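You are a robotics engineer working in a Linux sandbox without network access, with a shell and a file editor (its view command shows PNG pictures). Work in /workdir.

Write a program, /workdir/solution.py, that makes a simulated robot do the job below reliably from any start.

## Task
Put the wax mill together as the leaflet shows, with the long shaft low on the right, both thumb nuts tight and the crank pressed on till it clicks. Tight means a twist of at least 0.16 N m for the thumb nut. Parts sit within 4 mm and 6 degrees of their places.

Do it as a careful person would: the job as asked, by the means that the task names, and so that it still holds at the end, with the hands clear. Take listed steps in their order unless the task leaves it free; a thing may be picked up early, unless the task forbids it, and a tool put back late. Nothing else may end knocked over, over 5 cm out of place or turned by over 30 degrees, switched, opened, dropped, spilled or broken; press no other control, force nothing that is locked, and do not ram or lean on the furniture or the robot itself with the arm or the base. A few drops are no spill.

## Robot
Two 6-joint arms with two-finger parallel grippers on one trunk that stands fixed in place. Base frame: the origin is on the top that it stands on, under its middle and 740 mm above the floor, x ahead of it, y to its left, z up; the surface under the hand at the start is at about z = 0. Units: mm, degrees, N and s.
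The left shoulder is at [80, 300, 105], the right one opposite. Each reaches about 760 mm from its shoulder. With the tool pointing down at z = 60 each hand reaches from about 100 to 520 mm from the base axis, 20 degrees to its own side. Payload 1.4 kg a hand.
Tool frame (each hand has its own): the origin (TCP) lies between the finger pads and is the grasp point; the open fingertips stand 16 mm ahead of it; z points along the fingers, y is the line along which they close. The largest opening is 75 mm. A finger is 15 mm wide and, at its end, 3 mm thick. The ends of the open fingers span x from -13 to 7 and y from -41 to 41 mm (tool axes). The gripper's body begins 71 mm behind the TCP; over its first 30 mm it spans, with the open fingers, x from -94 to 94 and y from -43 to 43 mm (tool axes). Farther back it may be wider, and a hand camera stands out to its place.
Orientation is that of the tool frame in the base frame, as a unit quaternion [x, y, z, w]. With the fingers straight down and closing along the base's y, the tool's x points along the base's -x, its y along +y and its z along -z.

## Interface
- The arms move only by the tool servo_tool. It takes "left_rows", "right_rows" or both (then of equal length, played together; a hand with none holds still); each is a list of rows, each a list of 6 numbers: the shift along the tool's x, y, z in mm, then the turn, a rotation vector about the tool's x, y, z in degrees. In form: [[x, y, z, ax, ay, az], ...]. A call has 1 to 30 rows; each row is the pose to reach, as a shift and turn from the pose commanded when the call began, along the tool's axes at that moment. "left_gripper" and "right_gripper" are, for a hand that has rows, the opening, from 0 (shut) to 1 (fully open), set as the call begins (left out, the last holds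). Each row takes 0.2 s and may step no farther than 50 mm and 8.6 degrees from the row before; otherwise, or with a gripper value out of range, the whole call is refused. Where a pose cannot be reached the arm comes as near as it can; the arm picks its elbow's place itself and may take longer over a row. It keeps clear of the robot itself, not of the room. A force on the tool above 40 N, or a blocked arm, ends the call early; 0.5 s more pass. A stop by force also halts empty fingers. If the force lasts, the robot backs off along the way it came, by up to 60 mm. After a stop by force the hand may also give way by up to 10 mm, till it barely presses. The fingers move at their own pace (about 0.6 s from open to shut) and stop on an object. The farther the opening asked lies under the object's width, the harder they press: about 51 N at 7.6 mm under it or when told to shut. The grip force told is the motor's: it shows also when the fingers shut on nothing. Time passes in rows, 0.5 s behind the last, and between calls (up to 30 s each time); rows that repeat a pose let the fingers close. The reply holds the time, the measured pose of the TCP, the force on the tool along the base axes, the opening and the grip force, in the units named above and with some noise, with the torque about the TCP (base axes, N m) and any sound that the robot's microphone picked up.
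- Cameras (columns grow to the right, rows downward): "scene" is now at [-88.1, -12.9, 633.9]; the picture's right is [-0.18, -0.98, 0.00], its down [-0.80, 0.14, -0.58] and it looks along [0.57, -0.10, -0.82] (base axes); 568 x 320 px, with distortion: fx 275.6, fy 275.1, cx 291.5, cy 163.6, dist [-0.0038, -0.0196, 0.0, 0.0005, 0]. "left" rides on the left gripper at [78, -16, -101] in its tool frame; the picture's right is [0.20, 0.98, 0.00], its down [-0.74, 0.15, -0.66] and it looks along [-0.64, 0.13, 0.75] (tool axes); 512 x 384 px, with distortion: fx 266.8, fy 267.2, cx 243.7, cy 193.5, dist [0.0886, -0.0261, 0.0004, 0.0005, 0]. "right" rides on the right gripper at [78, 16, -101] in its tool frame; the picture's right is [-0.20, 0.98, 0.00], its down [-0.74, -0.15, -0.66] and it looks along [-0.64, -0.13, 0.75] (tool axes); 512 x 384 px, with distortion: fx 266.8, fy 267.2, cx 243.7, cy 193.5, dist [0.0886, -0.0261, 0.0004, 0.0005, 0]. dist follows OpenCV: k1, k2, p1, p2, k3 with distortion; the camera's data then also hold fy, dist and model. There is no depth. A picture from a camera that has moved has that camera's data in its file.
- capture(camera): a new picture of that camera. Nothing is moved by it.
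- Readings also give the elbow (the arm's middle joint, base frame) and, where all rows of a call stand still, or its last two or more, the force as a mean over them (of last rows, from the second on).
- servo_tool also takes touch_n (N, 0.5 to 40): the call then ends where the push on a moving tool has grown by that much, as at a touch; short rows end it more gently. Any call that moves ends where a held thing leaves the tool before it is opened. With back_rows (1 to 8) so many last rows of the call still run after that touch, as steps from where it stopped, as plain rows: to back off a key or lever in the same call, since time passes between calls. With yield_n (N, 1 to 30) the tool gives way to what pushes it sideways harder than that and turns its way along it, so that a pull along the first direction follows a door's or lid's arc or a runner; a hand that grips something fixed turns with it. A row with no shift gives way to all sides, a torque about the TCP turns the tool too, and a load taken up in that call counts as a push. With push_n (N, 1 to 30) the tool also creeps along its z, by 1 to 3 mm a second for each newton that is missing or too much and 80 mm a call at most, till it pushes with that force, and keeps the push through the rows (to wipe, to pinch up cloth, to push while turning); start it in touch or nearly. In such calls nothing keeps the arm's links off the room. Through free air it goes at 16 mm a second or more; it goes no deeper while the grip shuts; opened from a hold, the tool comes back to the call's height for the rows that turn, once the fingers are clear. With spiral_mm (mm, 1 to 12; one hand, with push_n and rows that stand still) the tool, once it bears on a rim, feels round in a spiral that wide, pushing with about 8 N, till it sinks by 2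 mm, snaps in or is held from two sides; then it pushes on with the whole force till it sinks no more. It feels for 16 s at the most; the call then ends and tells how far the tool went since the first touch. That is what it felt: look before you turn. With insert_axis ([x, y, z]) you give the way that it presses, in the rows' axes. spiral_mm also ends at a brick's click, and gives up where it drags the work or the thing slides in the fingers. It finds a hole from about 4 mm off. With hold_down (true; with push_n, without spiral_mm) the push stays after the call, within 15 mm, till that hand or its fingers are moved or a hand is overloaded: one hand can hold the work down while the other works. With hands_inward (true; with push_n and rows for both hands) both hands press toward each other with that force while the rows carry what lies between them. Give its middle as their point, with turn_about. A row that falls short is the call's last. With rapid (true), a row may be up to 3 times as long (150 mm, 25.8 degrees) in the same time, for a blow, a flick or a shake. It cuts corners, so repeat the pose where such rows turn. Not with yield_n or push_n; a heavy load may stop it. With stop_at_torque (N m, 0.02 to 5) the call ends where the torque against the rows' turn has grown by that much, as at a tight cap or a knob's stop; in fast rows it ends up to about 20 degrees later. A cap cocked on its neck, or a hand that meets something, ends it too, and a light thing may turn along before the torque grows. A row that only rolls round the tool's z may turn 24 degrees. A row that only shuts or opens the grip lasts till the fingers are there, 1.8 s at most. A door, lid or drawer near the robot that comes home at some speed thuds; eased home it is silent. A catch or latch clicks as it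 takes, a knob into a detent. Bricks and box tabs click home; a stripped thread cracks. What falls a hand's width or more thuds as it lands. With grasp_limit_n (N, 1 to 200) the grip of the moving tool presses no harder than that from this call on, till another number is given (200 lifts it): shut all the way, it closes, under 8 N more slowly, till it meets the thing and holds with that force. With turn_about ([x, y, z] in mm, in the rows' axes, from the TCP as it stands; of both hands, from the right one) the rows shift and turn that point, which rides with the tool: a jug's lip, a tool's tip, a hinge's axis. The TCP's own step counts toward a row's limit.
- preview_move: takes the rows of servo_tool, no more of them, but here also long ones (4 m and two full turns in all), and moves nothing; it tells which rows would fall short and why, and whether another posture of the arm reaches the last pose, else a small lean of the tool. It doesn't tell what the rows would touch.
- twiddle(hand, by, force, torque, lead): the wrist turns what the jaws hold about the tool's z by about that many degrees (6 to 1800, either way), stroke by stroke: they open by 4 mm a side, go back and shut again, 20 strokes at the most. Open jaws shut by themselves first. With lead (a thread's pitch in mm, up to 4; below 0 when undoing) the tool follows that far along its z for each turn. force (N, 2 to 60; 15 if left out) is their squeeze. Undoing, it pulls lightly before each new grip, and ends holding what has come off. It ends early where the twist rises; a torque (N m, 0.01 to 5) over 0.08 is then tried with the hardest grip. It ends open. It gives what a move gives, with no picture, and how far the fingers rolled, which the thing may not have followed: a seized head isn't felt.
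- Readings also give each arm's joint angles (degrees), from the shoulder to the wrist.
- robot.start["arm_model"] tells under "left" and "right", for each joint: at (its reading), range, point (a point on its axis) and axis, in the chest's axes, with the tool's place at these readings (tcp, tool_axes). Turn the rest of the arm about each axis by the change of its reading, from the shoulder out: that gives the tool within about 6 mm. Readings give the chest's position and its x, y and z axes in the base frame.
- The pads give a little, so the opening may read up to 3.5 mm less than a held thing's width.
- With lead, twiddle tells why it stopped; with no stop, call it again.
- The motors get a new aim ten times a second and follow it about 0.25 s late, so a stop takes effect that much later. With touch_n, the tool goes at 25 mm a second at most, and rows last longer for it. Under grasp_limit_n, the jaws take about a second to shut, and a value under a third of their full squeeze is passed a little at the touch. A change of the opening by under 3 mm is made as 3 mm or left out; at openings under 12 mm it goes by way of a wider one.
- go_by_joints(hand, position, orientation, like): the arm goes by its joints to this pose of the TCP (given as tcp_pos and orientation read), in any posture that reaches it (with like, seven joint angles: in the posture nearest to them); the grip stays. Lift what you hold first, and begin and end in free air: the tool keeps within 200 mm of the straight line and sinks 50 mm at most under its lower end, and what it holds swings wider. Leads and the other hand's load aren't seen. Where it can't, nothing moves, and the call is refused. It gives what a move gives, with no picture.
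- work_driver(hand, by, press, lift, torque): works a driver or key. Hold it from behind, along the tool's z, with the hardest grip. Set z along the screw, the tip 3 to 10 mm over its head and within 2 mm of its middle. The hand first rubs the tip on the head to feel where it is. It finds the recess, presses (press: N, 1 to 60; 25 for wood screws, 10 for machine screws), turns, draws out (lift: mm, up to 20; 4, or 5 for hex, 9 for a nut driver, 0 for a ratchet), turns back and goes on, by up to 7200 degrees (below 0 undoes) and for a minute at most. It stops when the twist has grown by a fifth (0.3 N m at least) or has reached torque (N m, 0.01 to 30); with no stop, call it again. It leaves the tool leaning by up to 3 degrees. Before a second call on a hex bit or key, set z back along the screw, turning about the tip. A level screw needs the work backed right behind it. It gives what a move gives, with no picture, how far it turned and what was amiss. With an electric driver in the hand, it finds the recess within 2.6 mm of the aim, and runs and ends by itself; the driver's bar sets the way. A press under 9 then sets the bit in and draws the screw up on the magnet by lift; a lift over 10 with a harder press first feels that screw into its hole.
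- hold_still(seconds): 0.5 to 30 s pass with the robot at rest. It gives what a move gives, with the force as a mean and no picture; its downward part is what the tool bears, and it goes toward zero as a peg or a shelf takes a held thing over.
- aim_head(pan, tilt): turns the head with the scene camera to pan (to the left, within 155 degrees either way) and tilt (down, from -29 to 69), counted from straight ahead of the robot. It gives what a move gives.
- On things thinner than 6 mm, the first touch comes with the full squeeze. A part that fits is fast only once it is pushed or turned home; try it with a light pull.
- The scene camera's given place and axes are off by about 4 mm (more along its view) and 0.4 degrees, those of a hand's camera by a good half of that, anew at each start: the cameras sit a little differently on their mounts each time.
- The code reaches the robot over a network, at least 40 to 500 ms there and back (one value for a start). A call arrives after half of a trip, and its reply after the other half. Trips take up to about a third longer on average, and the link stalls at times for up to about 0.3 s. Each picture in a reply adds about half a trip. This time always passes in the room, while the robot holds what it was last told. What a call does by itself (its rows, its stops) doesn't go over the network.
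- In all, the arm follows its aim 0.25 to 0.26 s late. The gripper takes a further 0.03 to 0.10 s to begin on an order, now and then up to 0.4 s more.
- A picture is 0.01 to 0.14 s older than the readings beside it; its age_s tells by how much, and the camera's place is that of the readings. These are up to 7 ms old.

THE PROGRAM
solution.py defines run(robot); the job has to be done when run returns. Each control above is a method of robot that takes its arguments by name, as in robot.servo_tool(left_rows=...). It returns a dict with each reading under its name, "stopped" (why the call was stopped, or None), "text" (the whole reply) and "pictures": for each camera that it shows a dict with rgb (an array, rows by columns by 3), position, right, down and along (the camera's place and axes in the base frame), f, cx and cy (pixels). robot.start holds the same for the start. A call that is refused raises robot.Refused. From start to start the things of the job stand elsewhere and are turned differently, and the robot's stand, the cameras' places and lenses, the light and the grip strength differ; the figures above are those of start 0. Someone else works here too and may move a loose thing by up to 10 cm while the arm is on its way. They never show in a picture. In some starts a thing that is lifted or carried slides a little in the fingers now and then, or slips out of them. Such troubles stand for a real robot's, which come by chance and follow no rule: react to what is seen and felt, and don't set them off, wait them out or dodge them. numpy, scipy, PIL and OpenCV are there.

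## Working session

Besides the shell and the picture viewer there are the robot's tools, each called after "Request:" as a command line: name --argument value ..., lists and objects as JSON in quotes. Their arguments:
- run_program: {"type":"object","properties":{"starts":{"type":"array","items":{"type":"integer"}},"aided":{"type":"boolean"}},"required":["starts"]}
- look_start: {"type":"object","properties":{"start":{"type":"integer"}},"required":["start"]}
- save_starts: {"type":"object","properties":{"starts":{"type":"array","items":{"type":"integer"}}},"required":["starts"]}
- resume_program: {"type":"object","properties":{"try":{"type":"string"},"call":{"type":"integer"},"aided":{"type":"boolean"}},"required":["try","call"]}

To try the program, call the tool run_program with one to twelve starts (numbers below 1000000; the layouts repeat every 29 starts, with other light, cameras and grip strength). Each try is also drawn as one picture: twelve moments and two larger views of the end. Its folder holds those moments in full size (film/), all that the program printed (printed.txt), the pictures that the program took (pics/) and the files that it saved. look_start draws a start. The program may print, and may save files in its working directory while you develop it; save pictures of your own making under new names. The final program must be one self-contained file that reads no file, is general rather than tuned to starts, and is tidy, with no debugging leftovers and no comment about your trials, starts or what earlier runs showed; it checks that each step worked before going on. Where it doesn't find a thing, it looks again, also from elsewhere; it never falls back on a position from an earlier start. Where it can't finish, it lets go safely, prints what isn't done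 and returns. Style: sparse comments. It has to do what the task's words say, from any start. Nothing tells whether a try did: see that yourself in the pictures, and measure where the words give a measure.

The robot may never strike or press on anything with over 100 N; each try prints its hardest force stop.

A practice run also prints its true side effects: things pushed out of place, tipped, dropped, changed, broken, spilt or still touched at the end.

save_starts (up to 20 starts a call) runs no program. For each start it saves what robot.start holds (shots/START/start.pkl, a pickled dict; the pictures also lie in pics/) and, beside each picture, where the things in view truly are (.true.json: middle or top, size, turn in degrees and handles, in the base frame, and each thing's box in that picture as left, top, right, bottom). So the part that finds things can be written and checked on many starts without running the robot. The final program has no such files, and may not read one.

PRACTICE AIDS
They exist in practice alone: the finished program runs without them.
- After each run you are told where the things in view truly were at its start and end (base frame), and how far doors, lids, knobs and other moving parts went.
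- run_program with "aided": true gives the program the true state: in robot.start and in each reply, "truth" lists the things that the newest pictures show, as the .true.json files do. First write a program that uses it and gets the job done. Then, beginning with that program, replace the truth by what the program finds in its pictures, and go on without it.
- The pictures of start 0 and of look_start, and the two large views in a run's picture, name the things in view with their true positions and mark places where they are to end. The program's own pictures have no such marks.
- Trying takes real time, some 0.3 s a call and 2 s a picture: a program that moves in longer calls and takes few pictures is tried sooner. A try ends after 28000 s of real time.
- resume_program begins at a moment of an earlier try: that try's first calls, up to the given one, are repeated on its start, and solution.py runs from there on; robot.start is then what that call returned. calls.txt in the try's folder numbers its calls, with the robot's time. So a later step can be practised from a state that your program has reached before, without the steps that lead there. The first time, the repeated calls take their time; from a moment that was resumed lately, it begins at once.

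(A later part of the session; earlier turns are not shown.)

```bash
cd /workdir; cat src/g_motion.py src/h_plan.py
```

```text
from f_world import *


# ---------------------------------------------------------------- moving the arms

class Trouble(Exception):
    """A step did not go as it should."""


@functools.cache
def skin(shape, step):
    return shape.skin(step)


def hand_points(arm, opening, fine=True):
    """Points on the hand, each with the room that it needs: in fine work more, the farther it is from the tips."""
    X = [apply(T, skin(shape, 6 if fine else 18)) for shape, T in fingers(opening)]
    X = np.vstack(X + [skin(HAND[arm.hand], 10 if fine else 24)])
    return X, 1 + fine * np.clip((15 - X[:, 2]) / 45, 0, 2)


def clearance(arm, q, points, bodies, within=25.0):
    """How many times the room that hand and forearm need is free, for each posture."""
    tool, links = forward(arm.base, q)
    parts = [(tool, points[0]), (links[:, 1], skin(LINKS[1], 35)), (links[:, 2], skin(LINKS[2], 30))]
    X = np.concatenate([P @ T[:, :3, :3].swapaxes(1, 2) + T[:, None, :3, 3] for T, P in parts], 1)
    d = np.minimum(X[..., 2], within)
    for shape, T in bodies:
        corners = apply(T, shape.corners)
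        near = ((X > corners.min(0) - within) & (X < corners.max(0) + within)).all(-1)
        if near.any():
            d[near] = np.minimum(d[near], shape.distance(apply(inv(T), X[near]), within))
    n = len(points[0])
    own = (X[:, :n:4] - links[:, None, 0, :3, 3]) @ links[:, 0, :3, :3]
    own = LINKS[0].distance(own.reshape(-1, 3), within + 10).reshape(len(q), -1).min(1) - 10
    return np.minimum((d[:, :n] / points[1]).min(1), np.minimum(d[:, n:].min(1) - 2, own) / points[1].max())


def lines(poses, step, turn=7.0):
    """The poses after the first, joined by straight steps."""
    way = []
    for A, B in zip(poses, poses[1:]):
        n = int(max(norm(B[:3, 3] - A[:3, 3]) / step, norm(rotvec(B @ inv(A))) / turn) - 1e-6) + 1
        way += [between(A, B, k / n) for k in range(1, n + 1)]
    return way


def joint_lines(stops, step):
    return np.vstack([stops[:1]] + [np.linspace(a, b, int(norm((b - a) * JOINT_WORTH) / step) + 2)[1:]
                                    for a, b in zip(stops, stops[1:])])


JOINT_WORTH = np.array([7.0, 7, 6, 4.5, 4.5, 3.5])


class Mover(World):
    def __init__(self, robot):
        super().__init__(robot.start)
        self.robot, self.random = robot, np.random.default_rng(0)

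    def call(self, control, **arguments):
        try:
            reply = getattr(self.robot, control)(**arguments)
        except self.robot.Refused as refusal:
            raise Trouble(str(refusal))
        for arm in self.arms:
            before = arm.read
            arm.take_readings(reply)
            self.travelled(arm, norm(untwist(inv(before) @ arm.read) * [1, 1, 1, 4, 4, 4]))
            if arm.load and (arm.opening < max(arm.load.grasp.width - 6, 0.4) or "left the tool" in reply["text"]):
                kind, arm.aim = arm.load.kind, arm.read
                self.forget(arm.load)
                raise Trouble(f"the {kind} slipped out of the fingers")
        return reply

    def look(self, eye):
        return self.shot(eye, self.robot.capture(camera=eye.hand)["pictures"][eye.hand])

    def other(self, arm):
        return self.arms[arm is self.arms[0]]

    def obstacles(self, arm, but=(), parked=True):
        things = [(t.shape, t.T) for t in self.things if t.hand is None and t not in but]
        return things + self.fixtures + self.other(arm).bodies(self.other(arm).parked if parked else None)

    def play(self, arm, poses, opening=None, pressing=False, **options):
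        """Runs the tool through true poses and returns the last reply.

        Unless the tool is pressing, its command counts as reached, so that the arm's droop is made up for."""
        if not pressing:
            arm.aim = arm.read
        if opening is not None:
            options[arm.hand + "_gripper"] = float(np.clip(opening / 75, 0, 1))
        aims = lines([arm.aim] + [arm.as_read(T) for T in poses], 48, 8.4)
        for k in range(0, len(aims), 30):
            rows = [untwist(inv(arm.aim) @ T).tolist() for T in aims[k:k + 30]]
            reply = self.call("servo_tool", **{arm.hand + "_rows": rows}, **options)
            arm.aim = aims[k:k + 30][-1]
            if reply["stopped"] or "out of reach" in reply["text"]:
                arm.aim = arm.read
                reply["stopped"] = reply["stopped"] or "out of reach"
                break
        return reply

    def run_free(self, arm, poses, **options):
        reply = self.play(arm, poses, **options)
        if reply["stopped"]:
            raise Trouble(f"the {arm.hand} arm was stopped: {reply['stopped']}")

    def straight(self, arm, *stops, step=20.0, **options):
        self.run_free(arm, lines([arm.true(), *stops], step), **options)

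    def settle(self, arm, T, within=0.7, tries=3):
        for _ in range(tries):
            if norm(untwist(inv(T) @ arm.true()) * [1, 1, 1, 1.3, 1.3, 1.3]) < within:
                break
            self.straight(arm, T)

    def route(self, arm, goal, opening):
        """Postures on a short, free way; what is held stays low."""
        start, bodies = arm.joints(), self.obstacles(arm, parked=False)
        X, room = hand_points(arm, opening, False)
        if arm.load:
            held = apply(arm.load.T, skin(arm.load.shape, 16))
            X, room = np.r_[X, held], np.r_[room, np.ones(len(held))]
        ends = np.array([start, goal])
        tight = clearance(arm, ends, (X, room), bodies)

        def free(q, margin):
            away = norm((q[:, None] - ends) * JOINT_WORTH, axis=2)
            return clearance(arm, q, (X, room), bodies) > np.minimum((tight - 1.5 + away / 12).min(1), margin)

        for margin, wide in ((20, 0.5), (20, 1), (14, 1.6), (8, 1.2)):
            n = 200
            size = self.random.uniform(0.1, 1, (n, 1, 1)) * wide
            sway = self.random.normal(size=(n, 2, 6)) * [22, 16, 16, 22, 18, 22] + [0, -28, -8, 22, 0, 0]
            along = np.sort(self.random.uniform(-0.2, 1.2, (n, 2, 1)), 1).clip(0, 1)
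            via = np.clip(start + along * (goal - start) + size * sway, JOINT_LOW + 4, JOINT_HIGH - 4)
            via[::2, 1] = via[::2, 0]
            via[0] = start
            stops = np.concatenate([np.tile(start, (n, 1, 1)), via, np.tile(goal, (n, 1, 1))], 1)
            tool = forward(arm.base, via)[0]
            cost = norm(np.diff(stops, axis=1) * JOINT_WORTH, axis=2).sum(1) + tool[..., 2, 3].max(1) * bool(arm.load)
            usable = backward(arm.base, tool)[1].min(1) > 2
            usable[0] = True
            for k in np.argsort(cost):
                if usable[k] and free(via[k], margin).all():
                    q = joint_lines(stops[k], 12)
                    if free(q[::5], margin).all() and free(q, margin).all():
                        return stops[k]
        raise Trouble(f"no free way for the {arm.hand} arm")

    def travel(self, arm, T, opening=None, then=()):
        goal, room = backward(arm.base, T)
        if room < 0:
            raise Trouble("a pose is out of reach")
        q = joint_lines(self.route(arm, goal, max(arm.opening, opening or 0)), 3)
        tool = forward(arm.base, q)[0]
        turn = np.degrees(norm(np.diff(tool[:, :3, :3], axis=0), axis=(1, 2)) / np.sqrt(2))
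        pace = np.max([norm(np.diff(tool[:, :3, 3], axis=0), axis=1) / (32 if arm.load else 42), turn / 7.6,
                       np.abs(np.diff(q, axis=0)).max(1) / 10], 0)
        done = np.r_[0, np.cumsum(pace + 1e-6)]
        marks = np.r_[0.35, np.linspace(1, done[-1] - 0.9, int(done[-1])), done[-1] - 0.3] if done[-1] > 3 else []
        q = np.array([np.interp([*marks, done[-1]], done, joint) for joint in q.T]).T
        self.run_free(arm, [*forward(arm.base, q)[0], *then], opening=opening)

    def withdraw(self, arm):
        """Leaves a narrow place by the way that was noted for it."""
        stops, arm.way_out = arm.way_out, []
        if stops:
            self.straight(arm, *stops, step=15)

    def park(self, arm):
        if np.abs(arm.joints() - arm.parked).max() > 6:
            self.travel(arm, forward(arm.base, arm.parked)[0])

    def go(self, arm, T, opening=None):
        """Travels to a pose once the other arm is out of the way."""
        self.park(self.other(arm))
        self.travel(arm, T, opening)

    def grip(self, arm, opening, **options):
        return self.play(arm, [arm.true(arm.aim)], opening, pressing=True, **options)
from g_motion import *


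# ---------------------------------------------------------------- choosing grasps

@dataclasses.dataclass
class Grasp:
    T: np.ndarray
    width: float
    opening: float
    cost: float
    firm: bool


def grasps(width, pads, yaws, pitches, cost=0.0, rolls=(0,), gap=24, firm=True, back=8):
    """Grasps that put the middle of the fingers' ends at the pad points; only firm ones serve for fitting."""
    return [Grasp(pose(p, tool_axes(yaw, pitch, roll)) @ pose(-back * EZ), width, min(width + gap, 75),
                  cost + norm(np.subtract(p, np.mean(pads, 0))) / 12
                  + (min(abs(pitch - 20), 45) + abs(wrap(roll, 90))) / 10, firm)
            for p in pads for yaw in yaws for pitch in pitches for roll in rolls]


def row(x, ys, z):
    return [(x, y, z) for y in ys]


PITCHES, ANY_PITCH, ALL_ROUND = range(0, 46, 5), range(-35, 56, 10), np.arange(-180, 180, 7.5)
GRASPS = dict(
    trough=grasps(3, row(-27.5, range(-16, 17, 4), 37), [90, -90], range(15, 46, 5))
    + grasps(58, row(0, (-32, -16, 0, 16, 32), 35), [90], ANY_PITCH, firm=False)
    + grasps(3, [(-8, 56.5, 35), (0, 56.5, 35)], [0, 180], range(20, 46, 5), 4, firm=False)
    + grasps(58, [(0, 40, 23), (0, 40, 10), (0, 40, 36)], [90], ALL_ROUND, 5, firm=False, back=4)
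    + grasps(46, [(20, 46, 23)], [0], ALL_ROUND, 5, (-90, 90), firm=False, back=0),
    long=grasps(44, row(0, range(-18, 19, 6), -4), [-90, 90], PITCHES),
    short=grasps(44, row(0, range(-18, 19, 6), -4), [90], PITCHES),
    block=grasps(27, [(0, 0, 25)], [0], PITCHES)
    + grasps(27, [(0, 0, 20)], [0], ANY_PITCH, 3, (-12, 0, 12), 16, False)
    + grasps(27, [(0, 0, 18)], [0], ALL_ROUND, 5, firm=False, back=12)
    + grasps(26, [(0, 8, 19)], [90], ALL_ROUND, 5, gap=18, firm=False, back=10),
    bridge=grasps(13.6, row(0, (-8, 0, 8), 20), [90], PITCHES) + grasps(59, [(0, 0, 20)], [0], PITCHES, 3),
    board=grasps(48, row(0, range(-48, 49, 8), 11), [90], PITCHES)
    + grasps(48, row(0, range(-70, 71, 14), 12), [90], ANY_PITCH, 4, (-6, 0, 6), firm=False),
    nut=grasps(30, [(0, 0, 13)], [0], PITCHES)
    + grasps(30, [(0, 0, 12.5)], [0], ANY_PITCH, 3, (-10, 0, 10), 14, False)
    + grasps(30, [(0, 0, 16)], [0], ANY_PITCH, 5, (-20, 20), 14, False)
    + grasps(30, [(0, 0, 10)], [0], ALL_ROUND, 5, firm=False, back=11),
    crank=grasps(26, row(57.7, (-50, -42), 0), [90], PITCHES, rolls=(-15, 0, 15, 165, 180, 195), back=9)
    + grasps(26, row(57.7, (-50, -42), 0), [90, -90], ANY_PITCH, 2, (-20, 0, 20, 160, 180, 200), firm=False, back=10)
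    + grasps(6, [(30, -21, 0)], [0, 180], ANY_PITCH, 3, (0, 180), firm=False, back=11))
HALF_TURN, ROLLED = spins(2, [0, 180]), spins(1, np.arange(0, 360, 10))
SYMMETRIES = dict(trough=HALF_TURN, long=ROLLED, short=np.r_[ROLLED, ROLLED @ HALF_TURN[1]], block=HALF_TURN,
                  bridge=HALF_TURN, board=HALF_TURN, nut=spins(2, np.arange(0, 360, 10)), crank=np.eye(4)[None])


@dataclasses.dataclass
class Approach:
    """The poses that a part passes on its way in, and the shifts by which the opened hand may leave."""
    stops: np.ndarray
    exits: list
    frame: Thing = None
    cost: float = 0.0

    @property
    def way(self):
        return self.frame.T @ self.stops if self.frame else self.stops


@dataclasses.dataclass
class Plan:
    arm: Arm
    grasp: Grasp
    picked: np.ndarray
    approach: Approach


STANDOFF, LIFT = pose(-50 * EZ), pose(30 * EZ)


def cheapest(costs, count):
    """The indices of the least finite costs, in order."""
    order = np.argsort(costs, None)[:count]
    return zip(*np.unravel_index(order[np.isfinite(costs.ravel()[order])], costs.shape))


def best_of(costs, extra, count):
    """The best index and its further cost, which is slow to work out; None if there is none."""
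    found, least, further, since = None, np.inf, np.inf, 0
    for index in cheapest(costs, count):
        since += found is not None
        if costs[index] >= least or since > 25:
            break
        more = extra(*index)
        if costs[index] + more < least:
            found, least, further = index, costs[index] + more, more
    return found, further


def crowding(slack, least=1.0):
    return 9 * max(0.0, 1 / max(slack, 0.3) - 0.4) if slack > least else np.inf


class Planner(Mover):
    @staticmethod
    def slack(arm, stops, opening, bodies):
        """The least clearance on a straight way."""
        q, room = backward(arm.base, np.array([stops[0], *lines(stops, 8)]))
        points, least = hand_points(arm, opening), 3.0 if room.min() > 1 else -9.0
        for k in range(min(4, len(q))):
            if least > 0:
                least = min(least, clearance(arm, q[::-1][k::4], points, bodies, 12).min())
        return least

    def pick_cost(self, arm, thing, T, grasp):
        tool, bodies, least = T @ grasp.T, self.obstacles(arm, [thing]), 3.0
        for stops, opening, others, share in (([tool], grasp.opening, [(thing.shape, T)], 1.5),
                                              ([tool @ STANDOFF, tool @ pose(-14 * EZ)], grasp.opening, [], 0.5),
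                                              ([tool, LIFT @ tool], grasp.width, [], 1.5)):
            if least > 1:
                least = min(least, share * self.slack(arm, stops, opening, bodies + others))
        return crowding(least)

    def exit_from(self, arm, thing, tool, opening, exits):
        """The freest of the ways out, with its clearance."""
        bodies, ways = self.obstacles(arm, [thing]), []
        for shifts in exits:
            stops = [shifted(tool, v) for v in shifts] if shifts else [tool @ STANDOFF]
            ways.append((self.slack(arm, [tool, *stops], opening, bodies), stops))
            if ways[-1][0] > 1.5:
                break
        return max(ways, key=lambda way: way[0])

    def put_cost(self, arm, thing, approach, grasp):
        tools, needed = approach.way @ grasp.T, 0.1 if thing.hand else 1.0
        least = self.slack(arm, tools, grasp.width, self.obstacles(arm, [thing]))
        if least > needed:
            least = min(least, 0.7 + self.exit_from(arm, thing, tools[-1], grasp.width + 6, approach.exits)[0])
        return crowding(least, needed)

    @staticmethod
    def table_costs(arm, tools):
        """How hard tool poses at the table are to come to and to leave; infinite out of reach."""
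        cost, down = np.full(tools.shape[:-2], np.inf), tools[..., 2, 2] < -0.55
        q, room = backward(arm.base, np.stack([tools[down], tools[down] @ STANDOFF, LIFT @ tools[down]]))
        room = room.min(0)
        cost[down] = np.where(room > 3, 30 / np.maximum(room, 1) + np.abs(q[0, :, 5]) / 60, np.inf)
        return cost + 8 * np.abs(tools[..., 2, 1])

    @staticmethod
    def mill_costs(arm, tools, approaches, least):
        q, room = backward(arm.base, np.array([a.way for a in approaches]) @ tools[:, None, None])
        room = room.min(-1)
        cost = 40 / np.maximum(room, 1) + np.abs(q[..., -1, 5]) / 60 + [a.cost for a in approaches]
        return np.where(room > least, cost, np.inf)

    def approaches(self, kind, side):
        """The ways into the mill for a part; side tells the left one of a pair from the right one."""
        out, up, stroke = [None], [[45 * EZ]], []
        if kind == "trough":
            ways = [([(x, 0, z + tilt / 2) for x, z in ((-135, 24), (0, 24), (0, BASE_TOP))], rot(-EY * tilt), tilt / 5)
                    for tilt in (4, 8, 12, 16)]
            exits = [[(-7, 0, 27), (-125, 0, 27)], [(-2, 0, 28), (-125, 0, 28)]]
        elif kind in ("long", "short"):
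            ways = [([(0, 0, 205), (0, 0, 177), (0, 0, SHAFT_Z + 44 * (kind == "short"))], None, 0)]
            exits = [[(110 if kind == "long" else 70) * EZ], *out]
        elif kind == "block":
            ways, exits = [([(0, side * CHEEK_Y, z) for z in (190, 169, BLOCK_Z + 3)], None, 0)], up + out
        elif kind == "bridge":
            ways, exits = [([(0, 0, z) for z in (205, STUD_TOP + 3, BRIDGE_Z)], None, 0)], out + up
        elif kind == "nut":
            ways = [([(side * STUD_X, side * CHEEK_Y, z) for z in (208, STUD_TOP + 3, STUD_TOP - 2)], None, 0)]
            exits, stroke = out + up, spins(2, [-50, -100])
        elif kind == "board":
            ways = [([(PIN_X - 30, 0, 137), (PIN_X, 0, 121), (PIN_X, 0, 111)], rot(-EY * tilt), tilt / 3)
                    for tilt in (10, 13, 16, 19, 22)]
            exits = [[(-8, 0, 22), (-60, 0, 36)]]
        else:
            ways = [([(0, SHOULDER_Y - y, SHAFT_Z) for y in (45, 19, 0)], rot(EY * spin), abs(spin - 90) / 30)
                    for spin in range(-60, 241, 10)]
            exits = out
        ways = [([pose(p, R) for p in stops] + [pose(stops[-1]) @ T for T in stroke], cost) for stops, R, cost in ways]
        return [Approach(np.array(stops) @ S, exits, self.frame, cost) for stops, cost in ways for S in SYMMETRIES[kind]]

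    def resting_places(self, thing, up):
        """Poses on free table where a part may be laid down, with a cost for each."""
        bodies = [(t.shape, t.T) for t in self.things if t is not thing and t.hand is None] + self.fixtures
        turn = 360 if thing.kind in ("crank", "long") or up[2] == 0 else 1 if thing.kind == "nut" else 180
        places = np.array([flat(x, y, 0, yaw) for x in range(130, 450, 35) for y in range(-420, 421, 35)
                           for yaw in range(0, turn, 30)]) @ lying(thing.kind, up)
        X = (skin(thing.shape, 30) @ places[:, :3, :3].swapaxes(1, 2) + places[:, None, :3, 3]).reshape(-1, 3)
        room = np.min([shape.distance(apply(inv(T), X), 60.0) for shape, T in bodies], 0)
        room = room.reshape(len(places), -1).min(1)
        cost = 160 / np.maximum(room, 1) + norm(places[:, :2, 3] - self.place(thing)[:2, 3], axis=1) / 150
        return places[room > 25], cost[room > 25]

    def plan(self, thing, side=None):
        """A plan that fits the part; else, or without a side, one that lays it down to be gripped anew."""
        options, turns = GRASPS[thing.kind], SYMMETRIES[thing.kind]
        if thing.hand:
            options = [dataclasses.replace(thing.grasp, T=inv(thing.T))] + options
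        approaches, poses = self.approaches(thing.kind, side or 1), self.place(thing) @ turns
        tools, own, firm = (np.array([getattr(g, key) for g in options]) for key in ("T", "cost", "firm"))
        pick = np.array([self.table_costs(arm, poses @ tools[:, None]) for arm in self.arms])
        put = np.full((2, len(options), len(approaches)), np.inf)
        if side:
            put[:, firm] = [self.mill_costs(arm, tools[firm], approaches, 1 if thing.hand else 4) for arm in self.arms]
        if thing.hand:
            pick[:] = np.inf
            pick[self.arms.index(thing.hand), 0, 0] = 0

        @functools.cache
        def picked(a, g):
            if thing.hand:
                return poses[0], 0
            k, cost = best_of(pick[a, g], lambda k: self.pick_cost(self.arms[a], thing, poses[k], options[g]), 6)
            return k and poses[k], cost

        @functools.cache
        def fitted(a, g):
            k, cost = best_of(put[a, g], lambda k: self.put_cost(self.arms[a], thing, approaches[k], options[g]), 6)
            return k and approaches[k[0]], cost

        def both(a, g):
            return picked(a, g)[1] + fitted(a, g)[1] if np.isfinite(picked(a, g)[1]) else np.inf

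        def some(costs, check):
            """A few grasps of each arm that pass the check, with their costs."""
            found = [(a, g) for a in (0, 1) for g in itertools.islice(
                (g for g, in cheapest(own + costs[a].min(1), 400) if np.isfinite(check(a, g)[1])), 8)]
            return [(self.arms[a], options[g], check(a, g)[0], own[g] + costs[a, g].min() + check(a, g)[1])
                    for a, g in found]

        direct = best_of(own + pick.min(2) + put.min(2), both, 250)[0]
        if direct:
            return Plan(self.arms[direct[0]], options[direct[1]], picked(*direct)[0], fitted(*direct)[0])
        firsts, seconds = some(pick, picked), some(put, fitted)
        ups = SIDES.get(thing.kind, [EZ])
        now = len(ups) if thing.hand else int(np.argmax([(poses[:, 2, :3] @ up).max() for up in ups]))
        for up, then in [(up, seconds) for up in ups[:now + 1] if seconds] + [(up, []) for up in ups[:now]]:
            if plan := firsts and self.plan_stopover(thing, up, firsts, then):
                return plan
        raise Trouble(f"no grasp was found for the {thing.kind}")

    def plan_stopover(self, thing, up, firsts, seconds):
        """Lays a part down with one of the first grasps where one of the second ones can take it."""
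        turns = SYMMETRIES[thing.kind]
        places, spot = self.resting_places(thing, up)
        places = places[:, None] @ turns[::3 if len(turns) > 2 else 1]
        down, again = (np.array([self.table_costs(arm, places @ grasp.T) + cost for arm, grasp, _, cost in legs])
                       for legs in (firsts, seconds))

        def hop(i, p):
            P = places[p, down[i, p].argmin()]
            return Approach(np.array([LIFT @ P, pose(4 * EZ) @ P, P]), [None])

        def extra(i, j, p):
            cost = self.put_cost(firsts[i][0], thing, hop(i, p), firsts[i][1])
            if seconds and np.isfinite(cost):
                cost += self.pick_cost(seconds[j][0], thing, places[p, again[j, p].argmin()], seconds[j][1])
            return cost

        found = best_of(down.min(2)[:, None] + (1.5 * again.min(2) if seconds else 0) + spot, extra, 300)[0]
        return found and Plan(*firsts[found[0]][:3], hop(found[0], found[2]))
```

```bash
cd /workdir; cat src/i_find.py src/j_hands.py src/k_job.py
```

```text
from h_plan import *


# ---------------------------------------------------------------- finding things

# For each kind: its colours, the first of them telling most, and the turns on the table worth trying.
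LOOKS = dict(frame=(("green",), range(-30, 31, 15)), rack=(("wood", "steel"), range(-30, 31, 15)),
             trough=(("copper",), range(0, 180, 15)), bridge=(("red",), range(0, 180, 15)),
             board=(("brown",), range(0, 180, 12)), block=(("brass",), range(0, 180, 15)),
             crank=(("iron", "wood"), range(0, 360, 15)), nut=(("iron",), [0]),
             long=(("steel",), range(0, 360, 15)), short=(("steel",), range(0, 180, 15)))
COUNT = dict(frame=1, trough=1, bridge=1, board=1, cradle=1, crank=1, block=2, nut=2, long=1, short=1)
TABLE_LOW, TABLE_HIGH = np.array([[-130, -640], [740, 580]])
# The leaflet's print: across, up and how dark it is there.
PRINT = np.array([(y, z, 1.0) for y in (148, 50, -50, -148) for z in (108, 183)]
                 + [(160, 33, 1), (30, 42, 2), (-85, 40, 2), (-130, 40, 2), (170, 250, 1), (100, 250, 1)]
                 + [(y, z, 0) for y in (196, 99, 0, -99, -196) for z in (110, 190)]
                 + [(y, z, 0) for y in (160, 80, -20) for z in (75, 155)]
                 + [(y, 40, 0) for y in (198, 90, -35)] + [(y, 250, 0) for y in (20, -60, -140)])


def cut(image, x, y, w, h):
    return cv2.warpAffine(image, np.float32([[1, 0, -x], [0, 1, -y]]), (w, h), flags=cv2.INTER_NEAREST)


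def on_ground(T, kind):
    return flat(*T[:2, 3], -SHAPES[kind].low[2], yaw_of(T))


class Finder(Planner):
    def __init__(self, robot):
        super().__init__(robot)
        self.trial = Thing("nut", np.eye(4))
        cells = np.stack(np.meshgrid(*map(np.arange, TABLE_LOW + 30, TABLE_HIGH - 20, (20, 20)), [10.0]), -1).reshape(-1, 3)
        reach = np.min([norm(cells[:, :2] - arm.base, axis=1) for arm in self.arms], 0)
        self.cells = cells[(reach > 70) & (reach < 640) & (norm(cells, axis=1) > 80)]
        self.unseen, self.hints, self.refuted = np.ones(len(self.cells), bool), [], []

    def clear(self, view, but=None):
        """The pixels that show nothing known."""
        return cv2.dilate(view.mask(self.in_view(view, but)), np.ones((5, 5))) == 0

    def sightings(self, view, kind, but=None):
        """Poses on the table whose silhouettes cover patches of a kind's colour, with how well they do."""
        shape, (colours, yaws) = SHAPES[kind], LOOKS[kind]
        X = self.on_table(view, np.stack(np.meshgrid(*(np.arange(2, n, 4) for n in view.size)), -1).reshape(-1, 2))
        table = np.uint8(((X[:, :2] > TABLE_LOW) & (X[:, :2] < TABLE_HIGH)).all(1)).reshape(view.size[1] // 4, -1)
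        clear = self.clear(view, but) & (cv2.resize(table, view.size, interpolation=cv2.INTER_NEAREST) > 0)
        likes = [np.float32(likeness(view.tint, colour) * clear) for colour in colours]
        C = inv(view.eye.camera(view.pose, view.eye.errors))
        middle, rest = (shape.low + shape.high) / 2, -shape.low[2]
        level = min(middle[2] + rest, 50)
        patches = cv2.morphologyEx(np.uint8(likes[0] > 0.5), cv2.MORPH_OPEN, np.ones((2, 2)))
        joined = cv2.dilate(patches, np.ones((11, 11) if kind == "rack" else (3, 3)))
        _, labels, stats, centres = cv2.connectedComponentsWithStats(joined)
        found = []
        for k in np.argsort(-stats[1:, 4])[:12] + 1:
            patch, at = (labels == k) & (patches > 0), self.on_table(view, [centres[k]], level)[0]
            area = np.count_nonzero(view.mask([(shape, C @ flat(*(at - middle)[:2], rest))], colours[:1]))
            if not 0.15 * area < patch.sum() < 3 * area:
                continue
            tried = []
            for yaw in yaws:
                T = flat(*(at - rot(EZ * yaw) @ middle)[:2], rest, yaw)
                for slide in (0.5, 0.1):
                    M = view.mask([(shape, C @ T)], colours)
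                    x, y, w, h = cv2.boundingRect(M)
                    if not w:
                        break
                    r = int(slide * max(w, h)) + 2
                    score = sum(cv2.matchTemplate(cut(2 * like - clear, x - r, y - r, w + 2 * r, h + 2 * r),
                                                  np.float32(M[y:y + h, x:x + w] == j + 1), cv2.TM_CCORR)
                                for j, like in enumerate(likes))
                    uv = view.project(apply(C, [*apply(T, middle)[:2], level]))
                    ends = self.on_table(view, [uv, uv + cv2.minMaxLoc(score)[3] - r], level)
                    T = shifted(T, ends[1] - ends[0])
                M = view.mask([(shape, C @ T)], colours)
                hit = np.array([like[M == j + 1].sum() for j, like in enumerate(likes)])
                whole = np.array([(0.3 + 0.7 * clear[M == j + 1]).sum() for j in range(len(likes))]) + 1
                tried.append((min(hit.sum() / (whole.sum() + (patch & (M == 0)).sum()), 1.6 * (hit / whole).min()), T))
            found.append(sorted(tried, key=lambda t: -t[0]))
        return sorted(found, key=lambda tried: -tried[0][0])

    def spot(self, view, kind, but=None):
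        """Where a picture shows things of a kind that are not yet known: cover, share of edges met, pose."""
        found, others = [], self.in_view(view, but)
        for tried in self.sightings(view, kind, but)[:4]:
            fits = []
            for cover, T in tried[:8 if kind == "block" and view.eye is not self.head else 3]:
                if cover > max(0.3, 0.8 * tried[0][0]):
                    self.trial.kind, self.trial.shape, self.trial.T = kind, SHAPES[kind], T
                    self.assume(self.trial, spread([3, 3, 0.1, 0.1, 0.1, 6]))
                    m = self.match(view, self.trial, others)
                    fits.append((tried[0][0], m["share"], on_ground(T @ twist(m["d"]), kind)))
            found += sorted(fits, key=lambda f: f[1])[-1:]
        return sorted(found, key=lambda f: -f[0] * f[1])

    def spot_leaflet(self, view):
        places = np.array([flat(x, y, 0, yaw) for x in range(450, 740, 8) for y in range(-560, 500, 10)
                           for yaw in range(-15, 16, 5)])
        places = inv(view.pose) @ places
        X = np.c_[PRINT[:, 1] * 138 / 265 - 96, PRINT[:, :2]]
        uv = view.project(X @ places[:, :3, :3].swapaxes(1, 2) + places[:, None, :3, 3])
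        shown = view.inside(uv) & (view.sample(np.float32(self.clear(view)), uv) > 0.9)
        dark = -view.sample(cv2.GaussianBlur(view.tint[..., 2], (0, 0), 1.5), uv)
        a, b = (shown * (v - (v * shown).sum(1, keepdims=True) / (shown.sum(1, keepdims=True) + 1e-9))
                for v in (dark, PRINT[:, 2]))
        score = (a * b).sum(1) / (norm(a, axis=1) * norm(b, axis=1) + 1) * np.sqrt(shown.mean(1))
        if score.max() > 0.62:
            T = view.pose @ places[score.argmax()]
            self.lay(Thing("leaflet", T), T, 0, 0)

    def missing(self):
        return [kind for kind, count in COUNT.items() if len(self.of_kind(kind)) < count]

    def add(self, kind, T, view=None):
        """Takes a thing as found, unless something else is there or a closer look has ruled it out."""
        X = apply(T, skin(SHAPES[kind], 12))
        if (any(k == kind and norm(p - T[:3, 3]) < 25 for k, p in self.refuted)
                or any(t.shape.distance(apply(inv(self.place(t)), X)).min() < -4 for t in self.things)):
            return
        thing = Thing(kind, T)
        self.lay(thing, T, 6, 8)
        if view:
            self.observe(view, thing, 0.3)
        if kind == "rack":
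            thing.kind, thing.shape = "cradle", SHAPES["cradle"]
            for roller, seat in IN_CRADLE.items():
                self.lay(Thing(roller, seat), thing.T @ seat, 5, 2)

    def scan(self, view):
        """Takes in the missing things that a picture shows, and notes what else may be one."""
        if view.eye is self.head and not self.of_kind("leaflet"):
            self.spot_leaflet(view)
        for kind in self.missing():
            if kind in self.missing() and (kind not in IN_CRADLE or self.of_kind("cradle")):
                sought = "rack" if kind == "cradle" else kind
                for cover, share, T in self.spot(view, sought):
                    if cover * share < 0.33:
                        self.hints.append((cover * share, sought, T))
                    elif kind in self.missing():
                        self.add(sought, T, view)
        X = apply(inv(view.eye.camera(view.pose, view.eye.errors)), self.cells)
        uv, open_table = view.project(X), cv2.erode(np.float32(self.clear(view)), np.ones((7, 7)))
        self.unseen &= ~((X[:, 2] > 0) & view.inside(uv, 15) & (view.sample(open_table, uv[None])[0] > 0.9))

    def scan_by_head(self, pan, tilt):
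        self.call("aim_head", pan=pan, tilt=tilt)
        self.scan(self.look(self.head))

    def vantage(self, arms, target, distances=(200, 260, 320), heading=None, bodies=None):
        """The arm and pose from which a hand's camera best sees a point."""
        turns = np.array([pose(R=tool_axes(yaw, pitch, roll)) for yaw in range(-180, 180, 15)
                          for pitch in range(-20, 71, 10) for roll in (-20, 0, 20)])
        tools, costs = [], []
        for arm in arms:
            sights = np.array([apply(arm.mount, [0, 0.12 * d, d]) for d in distances])
            T = turns @ np.array([pose(-sight) for sight in sights])[:, None]
            T = pose(target) @ T.reshape(-1, 4, 4)
            q, room = backward(arm.base, T)
            along = T[:, :3, :3] @ arm.mount[:3, 2]
            cost = norm((q - arm.joints()) * JOINT_WORTH, axis=1) / 200 + 20 / np.maximum(room, 1)
            cost += 3 * along[:, 2] if heading is None else 8 * norm(along - heading, axis=1)
            tools.append(T)
            costs.append(np.where((room > 5) & (T[:, 2, 3] > 95) & (T[:, 1, 3] > TABLE_LOW[1] + 60)
                                  & (T[:, 1, 3] < TABLE_HIGH[1] - 60) & (T[:, 0, 3] > TABLE_LOW[0]), cost, np.inf))
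        for a, k in cheapest(np.array(costs), 150):
            arm, T = arms[a], tools[a][k]
            q, eye = backward(arm.base, T)[0], (T @ arm.mount)[:3, 3]
            hiding = self.obstacles(arm, bodies or ()) + arm.bodies(q)[3:]
            if (clearance(arm, q[None], hand_points(arm, 75, False), self.obstacles(arm), 30)[0] > 22
                    and View.cast([(shape, pose(-eye) @ B) for shape, B in hiding], (target - eye)[None])[0][0] > 0.93):
                return arm, T
        raise Trouble("no place to look from")

    def scan_by_hand(self, target):
        arm, T = self.vantage(self.arms, target)
        self.go(arm, T, 75)
        self.scan(self.look(arm))

    def search(self, kind, near=None):
        """Looks for a missing thing with the head, then with the hands where the head saw too little."""
        self.unseen[:], self.hints = True, []
        for arm in self.arms:
            self.park(arm)
        for pan, tilt in ((-12, 50), (-55, 62), (40, 60), (-95, 69)):
            if kind in self.missing():
                self.scan_by_head(pan, tilt)
        if near is None:
            near = np.mean([t.T[:3, 3] for t in self.things if not t.hand], 0)
        for _ in range(8):
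            if kind not in self.missing():
                return
            self.hints = [h for h in self.hints if h[0] > 0.12 and h[1] == kind]
            if self.hints:
                best = max(self.hints, key=lambda h: h[0])
                target = best[2][:3, 3]
            else:
                X = self.cells[self.unseen]
                X = X[np.min([t.shape.distance(apply(inv(t.T), X)) for t in self.things], 0) > 12]
                if not len(X):
                    break
                crowd = np.exp(-norm(X[:, None] - X, axis=2) / 60).sum(1)
                target = X[np.argmax(np.sqrt(crowd) / (norm(X - near, axis=1) + 100))]
            try:
                self.scan_by_hand(target)
            except Trouble:
                pass
            self.unseen &= norm(self.cells - target, axis=1) > 45
            self.hints = [h for h in self.hints if norm(h[2][:3, 3] - target) > 40]
        if kind in self.missing():
            raise Trouble(f"the {kind} was not found")
from i_find import *


# ---------------------------------------------------------------- taking and leaving parts

# How far a part may have moved in the fingers (tool axes): hardly, a little, much.
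SLIPS = [(0.3, 0.1, 0.3, 0.2, 0.5, 0.2), (2.5, 0.6, 2.5, 1.5, 5, 1.5), (7, 1.5, 7, 4, 14, 4)]
SHAKES = [(0.5, 0.5, 0.5, 0.6, 0.6, 0.6), (2.5, 2.5, 2.5, 4, 4, 4), (6, 6, 6, 9, 9, 9)]


class Handler(Finder):
    def survey(self):
        self.search("frame")
        for arm in self.arms:
            self.calibrate(arm)
        for kind in COUNT:
            while kind in self.missing():
                self.search(kind)

    def calibrate(self, arm):
        """Learns the arm's errors from the frame, seen from several sides, and the camera's from the fingers."""
        tips = Thing("tips", np.eye(4))
        tips.hand = arm
        self.assume(tips, spread([0.4, 0.4, 0.4, 0.1, 0.1, 0.1]))
        seen = 0
        for x, y, z in ((0.6, 0.5, -0.6), (0.1, 0.75, -0.65), (0.8, 0.2, -0.55)):
            target = apply(self.frame.T, (0, 0, 90))
            self.go(arm, self.vantage([arm], target, (260, 300), np.array([x, -arm.side * y, z]), [self.frame])[1], 75)
            view = self.look(arm)
            m = self.match(view, tips, [])
            if m["share"] > 0.5:
                self.accept(m)
            seen += self.observe(view, self.frame, 0.33)
            self.scan(view)
        if seen < 2:
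            raise Trouble(f"the {arm.hand} camera does not show the frame where it should be")

    def track(self, view, thing, doubts, least=0.3):
        """Follows a thing that may have moved by any of the doubts; tells whether it is there, or None if hidden."""
        cov, best = self.cov, None
        for doubt in doubts:
            self.cov = cov.copy()
            self.loosen(thing, doubt)
            m = self.match(view, thing)
            if best is None or m["share"] > best[0]["share"] + 0.07:
                best = m, self.cov
        found = bool(best[0]["share"] > least) if best[0]["length"] > 80 else None
        self.cov = best[1] if found else cov
        if found:
            self.accept(best[0])
        return found

    def forget(self, thing):
        self.things.remove(thing)
        if thing.hand:
            thing.hand.load = None

    def confirm(self, arm, thing):
        """Looks at a part that is to be taken and follows it if it lies elsewhere."""
        view = self.look(arm)
        self.observe(view, self.frame, 0.4)
        self.loosen(thing, spread([0.5, 0.5, 0.05, 0.05, 0.05, 1]))
        m = self.match(view, thing)
        if abs(thing.T[2, 3] + thing.shape.low[2]) < 3:
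            rivals = [(share, T) for cover, share, T in self.spot(view, thing.kind, thing)
                      if cover > 0.4 and norm(T[:3, 3] - thing.T[:3, 3]) < 130]
            share, T = min(rivals, key=lambda r: norm(r[1][:3, 3] - thing.T[:3, 3]), default=(0, None))
            if share > m["share"] + 0.05:
                self.lay(thing, T, 4, 5)
                m = self.match(view, thing)
        if m["share"] < 0.3:
            self.forget(thing)
            raise Trouble(f"the {thing.kind} is not where it was")
        self.accept(m)

    def pick(self, thing, side):
        for _ in range(4):
            plan = self.plan(thing, side)
            arm, grasp, turn = plan.arm, plan.grasp, inv(thing.T) @ plan.picked
            self.go(arm, plan.picked @ grasp.T @ STANDOFF, grasp.opening)
            for reach in (STANDOFF, np.eye(4)):
                before = thing.T @ turn
                if reach is not STANDOFF:
                    self.straight(arm, before @ grasp.T @ pose(-14 * EZ), before @ grasp.T @ pose(-1.5 * EZ), step=14)
                self.confirm(arm, thing)
                change = untwist(inv(before) @ thing.T @ turn)
                if norm(change[:3]) > (15 if reach is STANDOFF else 6) or norm(change[3:]) > 15:
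                    break
            else:
                self.settle(arm, thing.T @ turn @ grasp.T, 1.5, 1)
                return self.close_on(arm, thing, turn, grasp)
            if reach is not STANDOFF:
                self.straight(arm, arm.true() @ STANDOFF)
        raise Trouble(f"the {thing.kind} did not stay put")

    def close_on(self, arm, thing, turn, grasp):
        self.grip(arm, 0)
        if not -4.5 < arm.opening - grasp.width < 3:
            self.grip(arm, grasp.opening)
            self.straight(arm, arm.true() @ STANDOFF)
            self.lay(thing, thing.T, 6, 15)
            raise Trouble(f"the fingers did not close on the {thing.kind}")
        off = untwist(inv(arm.true()) @ thing.T @ turn @ grasp.T) * [1, 0, 1, 0, 1, 0]
        thing.T, thing.hand, thing.grasp, arm.load = twist(off) @ inv(grasp.T), arm, grasp, thing
        self.assume(thing, spread([1.5, 0.5, 1.5, 1, 2, 1], inv(thing.T)))
        self.straight(arm, LIFT @ arm.true(), step=12)
        self.inspect(arm)

    def inspect(self, arm, pressing=False):
        """Looks at what a hand holds and at the mill; tells whether the part was seen."""
        thing, view = arm.load, self.look(arm)
        if pressing:
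            self.loosen(arm, np.diag(REST_SIGMA ** 2) * 2, REST)
        seen = self.track(view, thing, [spread(s, inv(thing.T)) for s in SLIPS])
        if arm.opening < thing.grasp.width - 5 or (seen is False and not pressing):
            self.forget(thing)
            raise Trouble(f"the {thing.kind} is no longer held as it was")
        self.observe(view, self.frame, 0.33)
        return seen

    def carry(self, thing, T, step=12.0, **options):
        self.straight(thing.hand, T @ inv(thing.T), step=step, **options)

    def align(self, thing, approach, k, within=0.7):
        """Brings a held part to one of the poses on its way, by sight."""
        arm = thing.hand
        for tries in range(5):
            self.inspect(arm)
            miss = untwist(inv(approach.way[k]) @ self.place(thing))
            if norm(miss * [1, 1, 1, 0.5, 0.5, 0.5]) < within + 0.15 * tries:
                break
            self.carry(thing, approach.way[k])

    def press(self, thing, T, shifts, step=5.0):
        """Leads a held part through shifts from a pose, as far as it will go."""
        arm, tool = thing.hand, T @ inv(thing.T)
        stops = [arm.true(arm.aim)] + [shifted(tool, self.frame.T[:3, :3] @ v) for v in shifts]
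        return self.play(arm, lines(stops, step), pressing=True)

    def let_go(self, thing, exits):
        arm, opening = thing.hand, thing.grasp.width + 8
        self.play(arm, [arm.true(between(arm.read, arm.aim, 0.3))], pressing=True)
        thing.T, thing.hand, arm.load = self.place(thing), None, None
        self.assume(thing, spread([1, 1, 1, 1, 1, 1]))
        self.grip(arm, opening)
        stops = self.exit_from(arm, thing, arm.true(), opening - 3, exits) or [shifted(arm.true(), 40 * EZ)]
        self.straight(arm, *stops, step=15)
from j_hands import *


# ---------------------------------------------------------------- the job

STEPS = [("trough", 1), ("long", 1), ("short", 1), ("block", 1), ("block", -1), ("bridge", 1),
         ("nut", 1), ("nut", -1), ("board", 1), ("crank", 1)]


def seat(kind, side):
    """Where a part belongs in the mill."""
    return pose(dict(trough=(0, 0, BASE_TOP), long=(0, 0, SHAFT_Z), short=(0, 0, SHAFT_Z + 44),
                     block=(0, side * CHEEK_Y, BLOCK_Z), bridge=(0, 0, BRIDGE_Z), board=(PIN_X, 0, BRACKET_TOP),
                     nut=(side * STUD_X, side * CHEEK_Y, NUT_Z), crank=(0, SHOULDER_Y, SHAFT_Z))[kind])


class Job(Handler):
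    def miss(self, thing, side):
        """A part's shift and turn from its seat, in the mill's axes."""
        P = inv(self.frame.T @ seat(thing.kind, side)) @ self.place(thing)
        if thing.kind in ("long", "short", "crank", "nut"):
            axis = EZ if thing.kind == "nut" else EY
            return np.r_[P[:3, 3], np.degrees(np.cross(axis, P[:3, :3] @ axis))]
        return min((untwist(P @ S) for S in SYMMETRIES[thing.kind]), key=lambda d: norm(d[3:]))

    def choose(self, kind, side):
        while not (loose := [t for t in self.of_kind(kind) if not t.fitted]):
            self.search(kind)
        return max(loose, key=lambda t: side * t.T[1, 3])

    def lay_down(self, thing, approach):
        self.go(thing.hand, approach.way[0] @ inv(thing.T))
        self.inspect(thing.hand)
        self.carry(thing, approach.way[1])
        self.press(thing, approach.way[2], [-2 * EZ])
        self.let_go(thing, approach.exits)
        self.lay(thing, on_ground(thing.T, thing.kind), 3, 5)

    def bring(self, thing, approach):
        self.go(thing.hand, approach.way[0] @ inv(thing.T))
        self.align(thing, approach, 0, 1.5 if thing.kind == "trough" else 3)
        self.carry(thing, approach.way[1])
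        self.align(thing, approach, 1)

    def check(self, arm, thing):
        view = self.look(arm)
        self.observe(view, self.frame, 0.33)
        return self.track(view, thing, [spread(s) for s in SHAKES])

    def insert(self, thing, approach, side):
        arm = thing.hand
        sway = [(0, 0, -4)]
        if thing.kind == "trough":
            sway += [(4, 0, -4), (4, 0, -4), (-4, 0, -4), (-4, 0, -4), (0, 0, -4)]
        if thing.kind in ("bridge", "board"):
            self.press(thing, approach.way[1], [(0, 0, -8)], 3)
            self.inspect(arm, True)
        self.press(thing, approach.way[2], sway, 8 if thing.kind in ("long", "short") else 5)
        self.inspect(arm, True)
        self.let_go(thing, approach.exits)
        self.check(arm, thing)
        thing.fitted = True

    def screw_on(self, thing, approach, side):
        arm = thing.hand
        self.press(thing, approach.way[2], [(0, 0, -1)], 2)
        self.inspect(arm, True)
        grip = inv(thing.T)
        for n in range(self.strokes):
            S = self.frame.T @ seat("nut", side)
            z = self.miss(thing, side)[2]
            base = S @ pose((z - 2) * EZ) @ pose(R=inv(self.frame.T)[:3, :3] @ approach.way[2][:3, :3])
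            arc = base @ spins(2, np.linspace(0, -100, 14)[1:]) @ grip
            self.play(arm, arc, pressing=True)
            self.inspect(arm, True)
            thing.T, thing.hand, arm.load = self.place(thing), None, None
            self.assume(thing, spread([1, 1, 1, 1, 1, 1]))
            self.grip(arm, 44)
            back = shifted(base, 2 * EZ) @ spins(2, np.linspace(-100, 0, 14)[1:]) @ grip
            self.play(arm, back, pressing=True)
            self.check(arm, thing)
            self.say("nut", self.miss(thing, side))
            self.settle(arm, S @ pose(self.miss(thing, side)[2] * EZ) @ pose(R=inv(S)[:3, :3] @ base[:3, :3]) @ grip, 1.2, 1)
            self.grip(arm, 0)
            T = inv(arm.true()) @ thing.T
            thing.T, thing.hand, arm.load = pose(T[:3, 3], inv(grip)[:3, :3]), arm, thing
            self.assume(thing, spread([1, 0.5, 1, 1, 2, 1], inv(thing.T)))
        self.let_go(thing, approach.exits)
        self.check(arm, thing)
        thing.fitted = True

    def press_on(self, thing, approach, side):
        arm = thing.hand
        self.press(thing, approach.way[1], [(0, 8, 0)], 3)
        self.inspect(arm, True)
        for y in (0, 6, 12):
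            self.press(thing, approach.way[2], [(0, y, 0)], 3)
            self.inspect(arm, True)
        self.let_go(thing, approach.exits)
        self.check(arm, thing)
        thing.fitted = True

    strokes = 3

    def fit(self, kind, side):
        for _ in range(4):
            thing = self.choose(kind, side)
            self.pick(thing, side)
            approach = self.plan(thing, side).approach
            if approach.frame:
                self.bring(thing, approach)
                self.checkpoint(f"{kind}{side}", thing=thing, approach=approach, side=side)
                return dict(nut=self.screw_on, crank=self.press_on).get(kind, self.insert)(thing, approach, side)
            self.lay_down(thing, approach)
```

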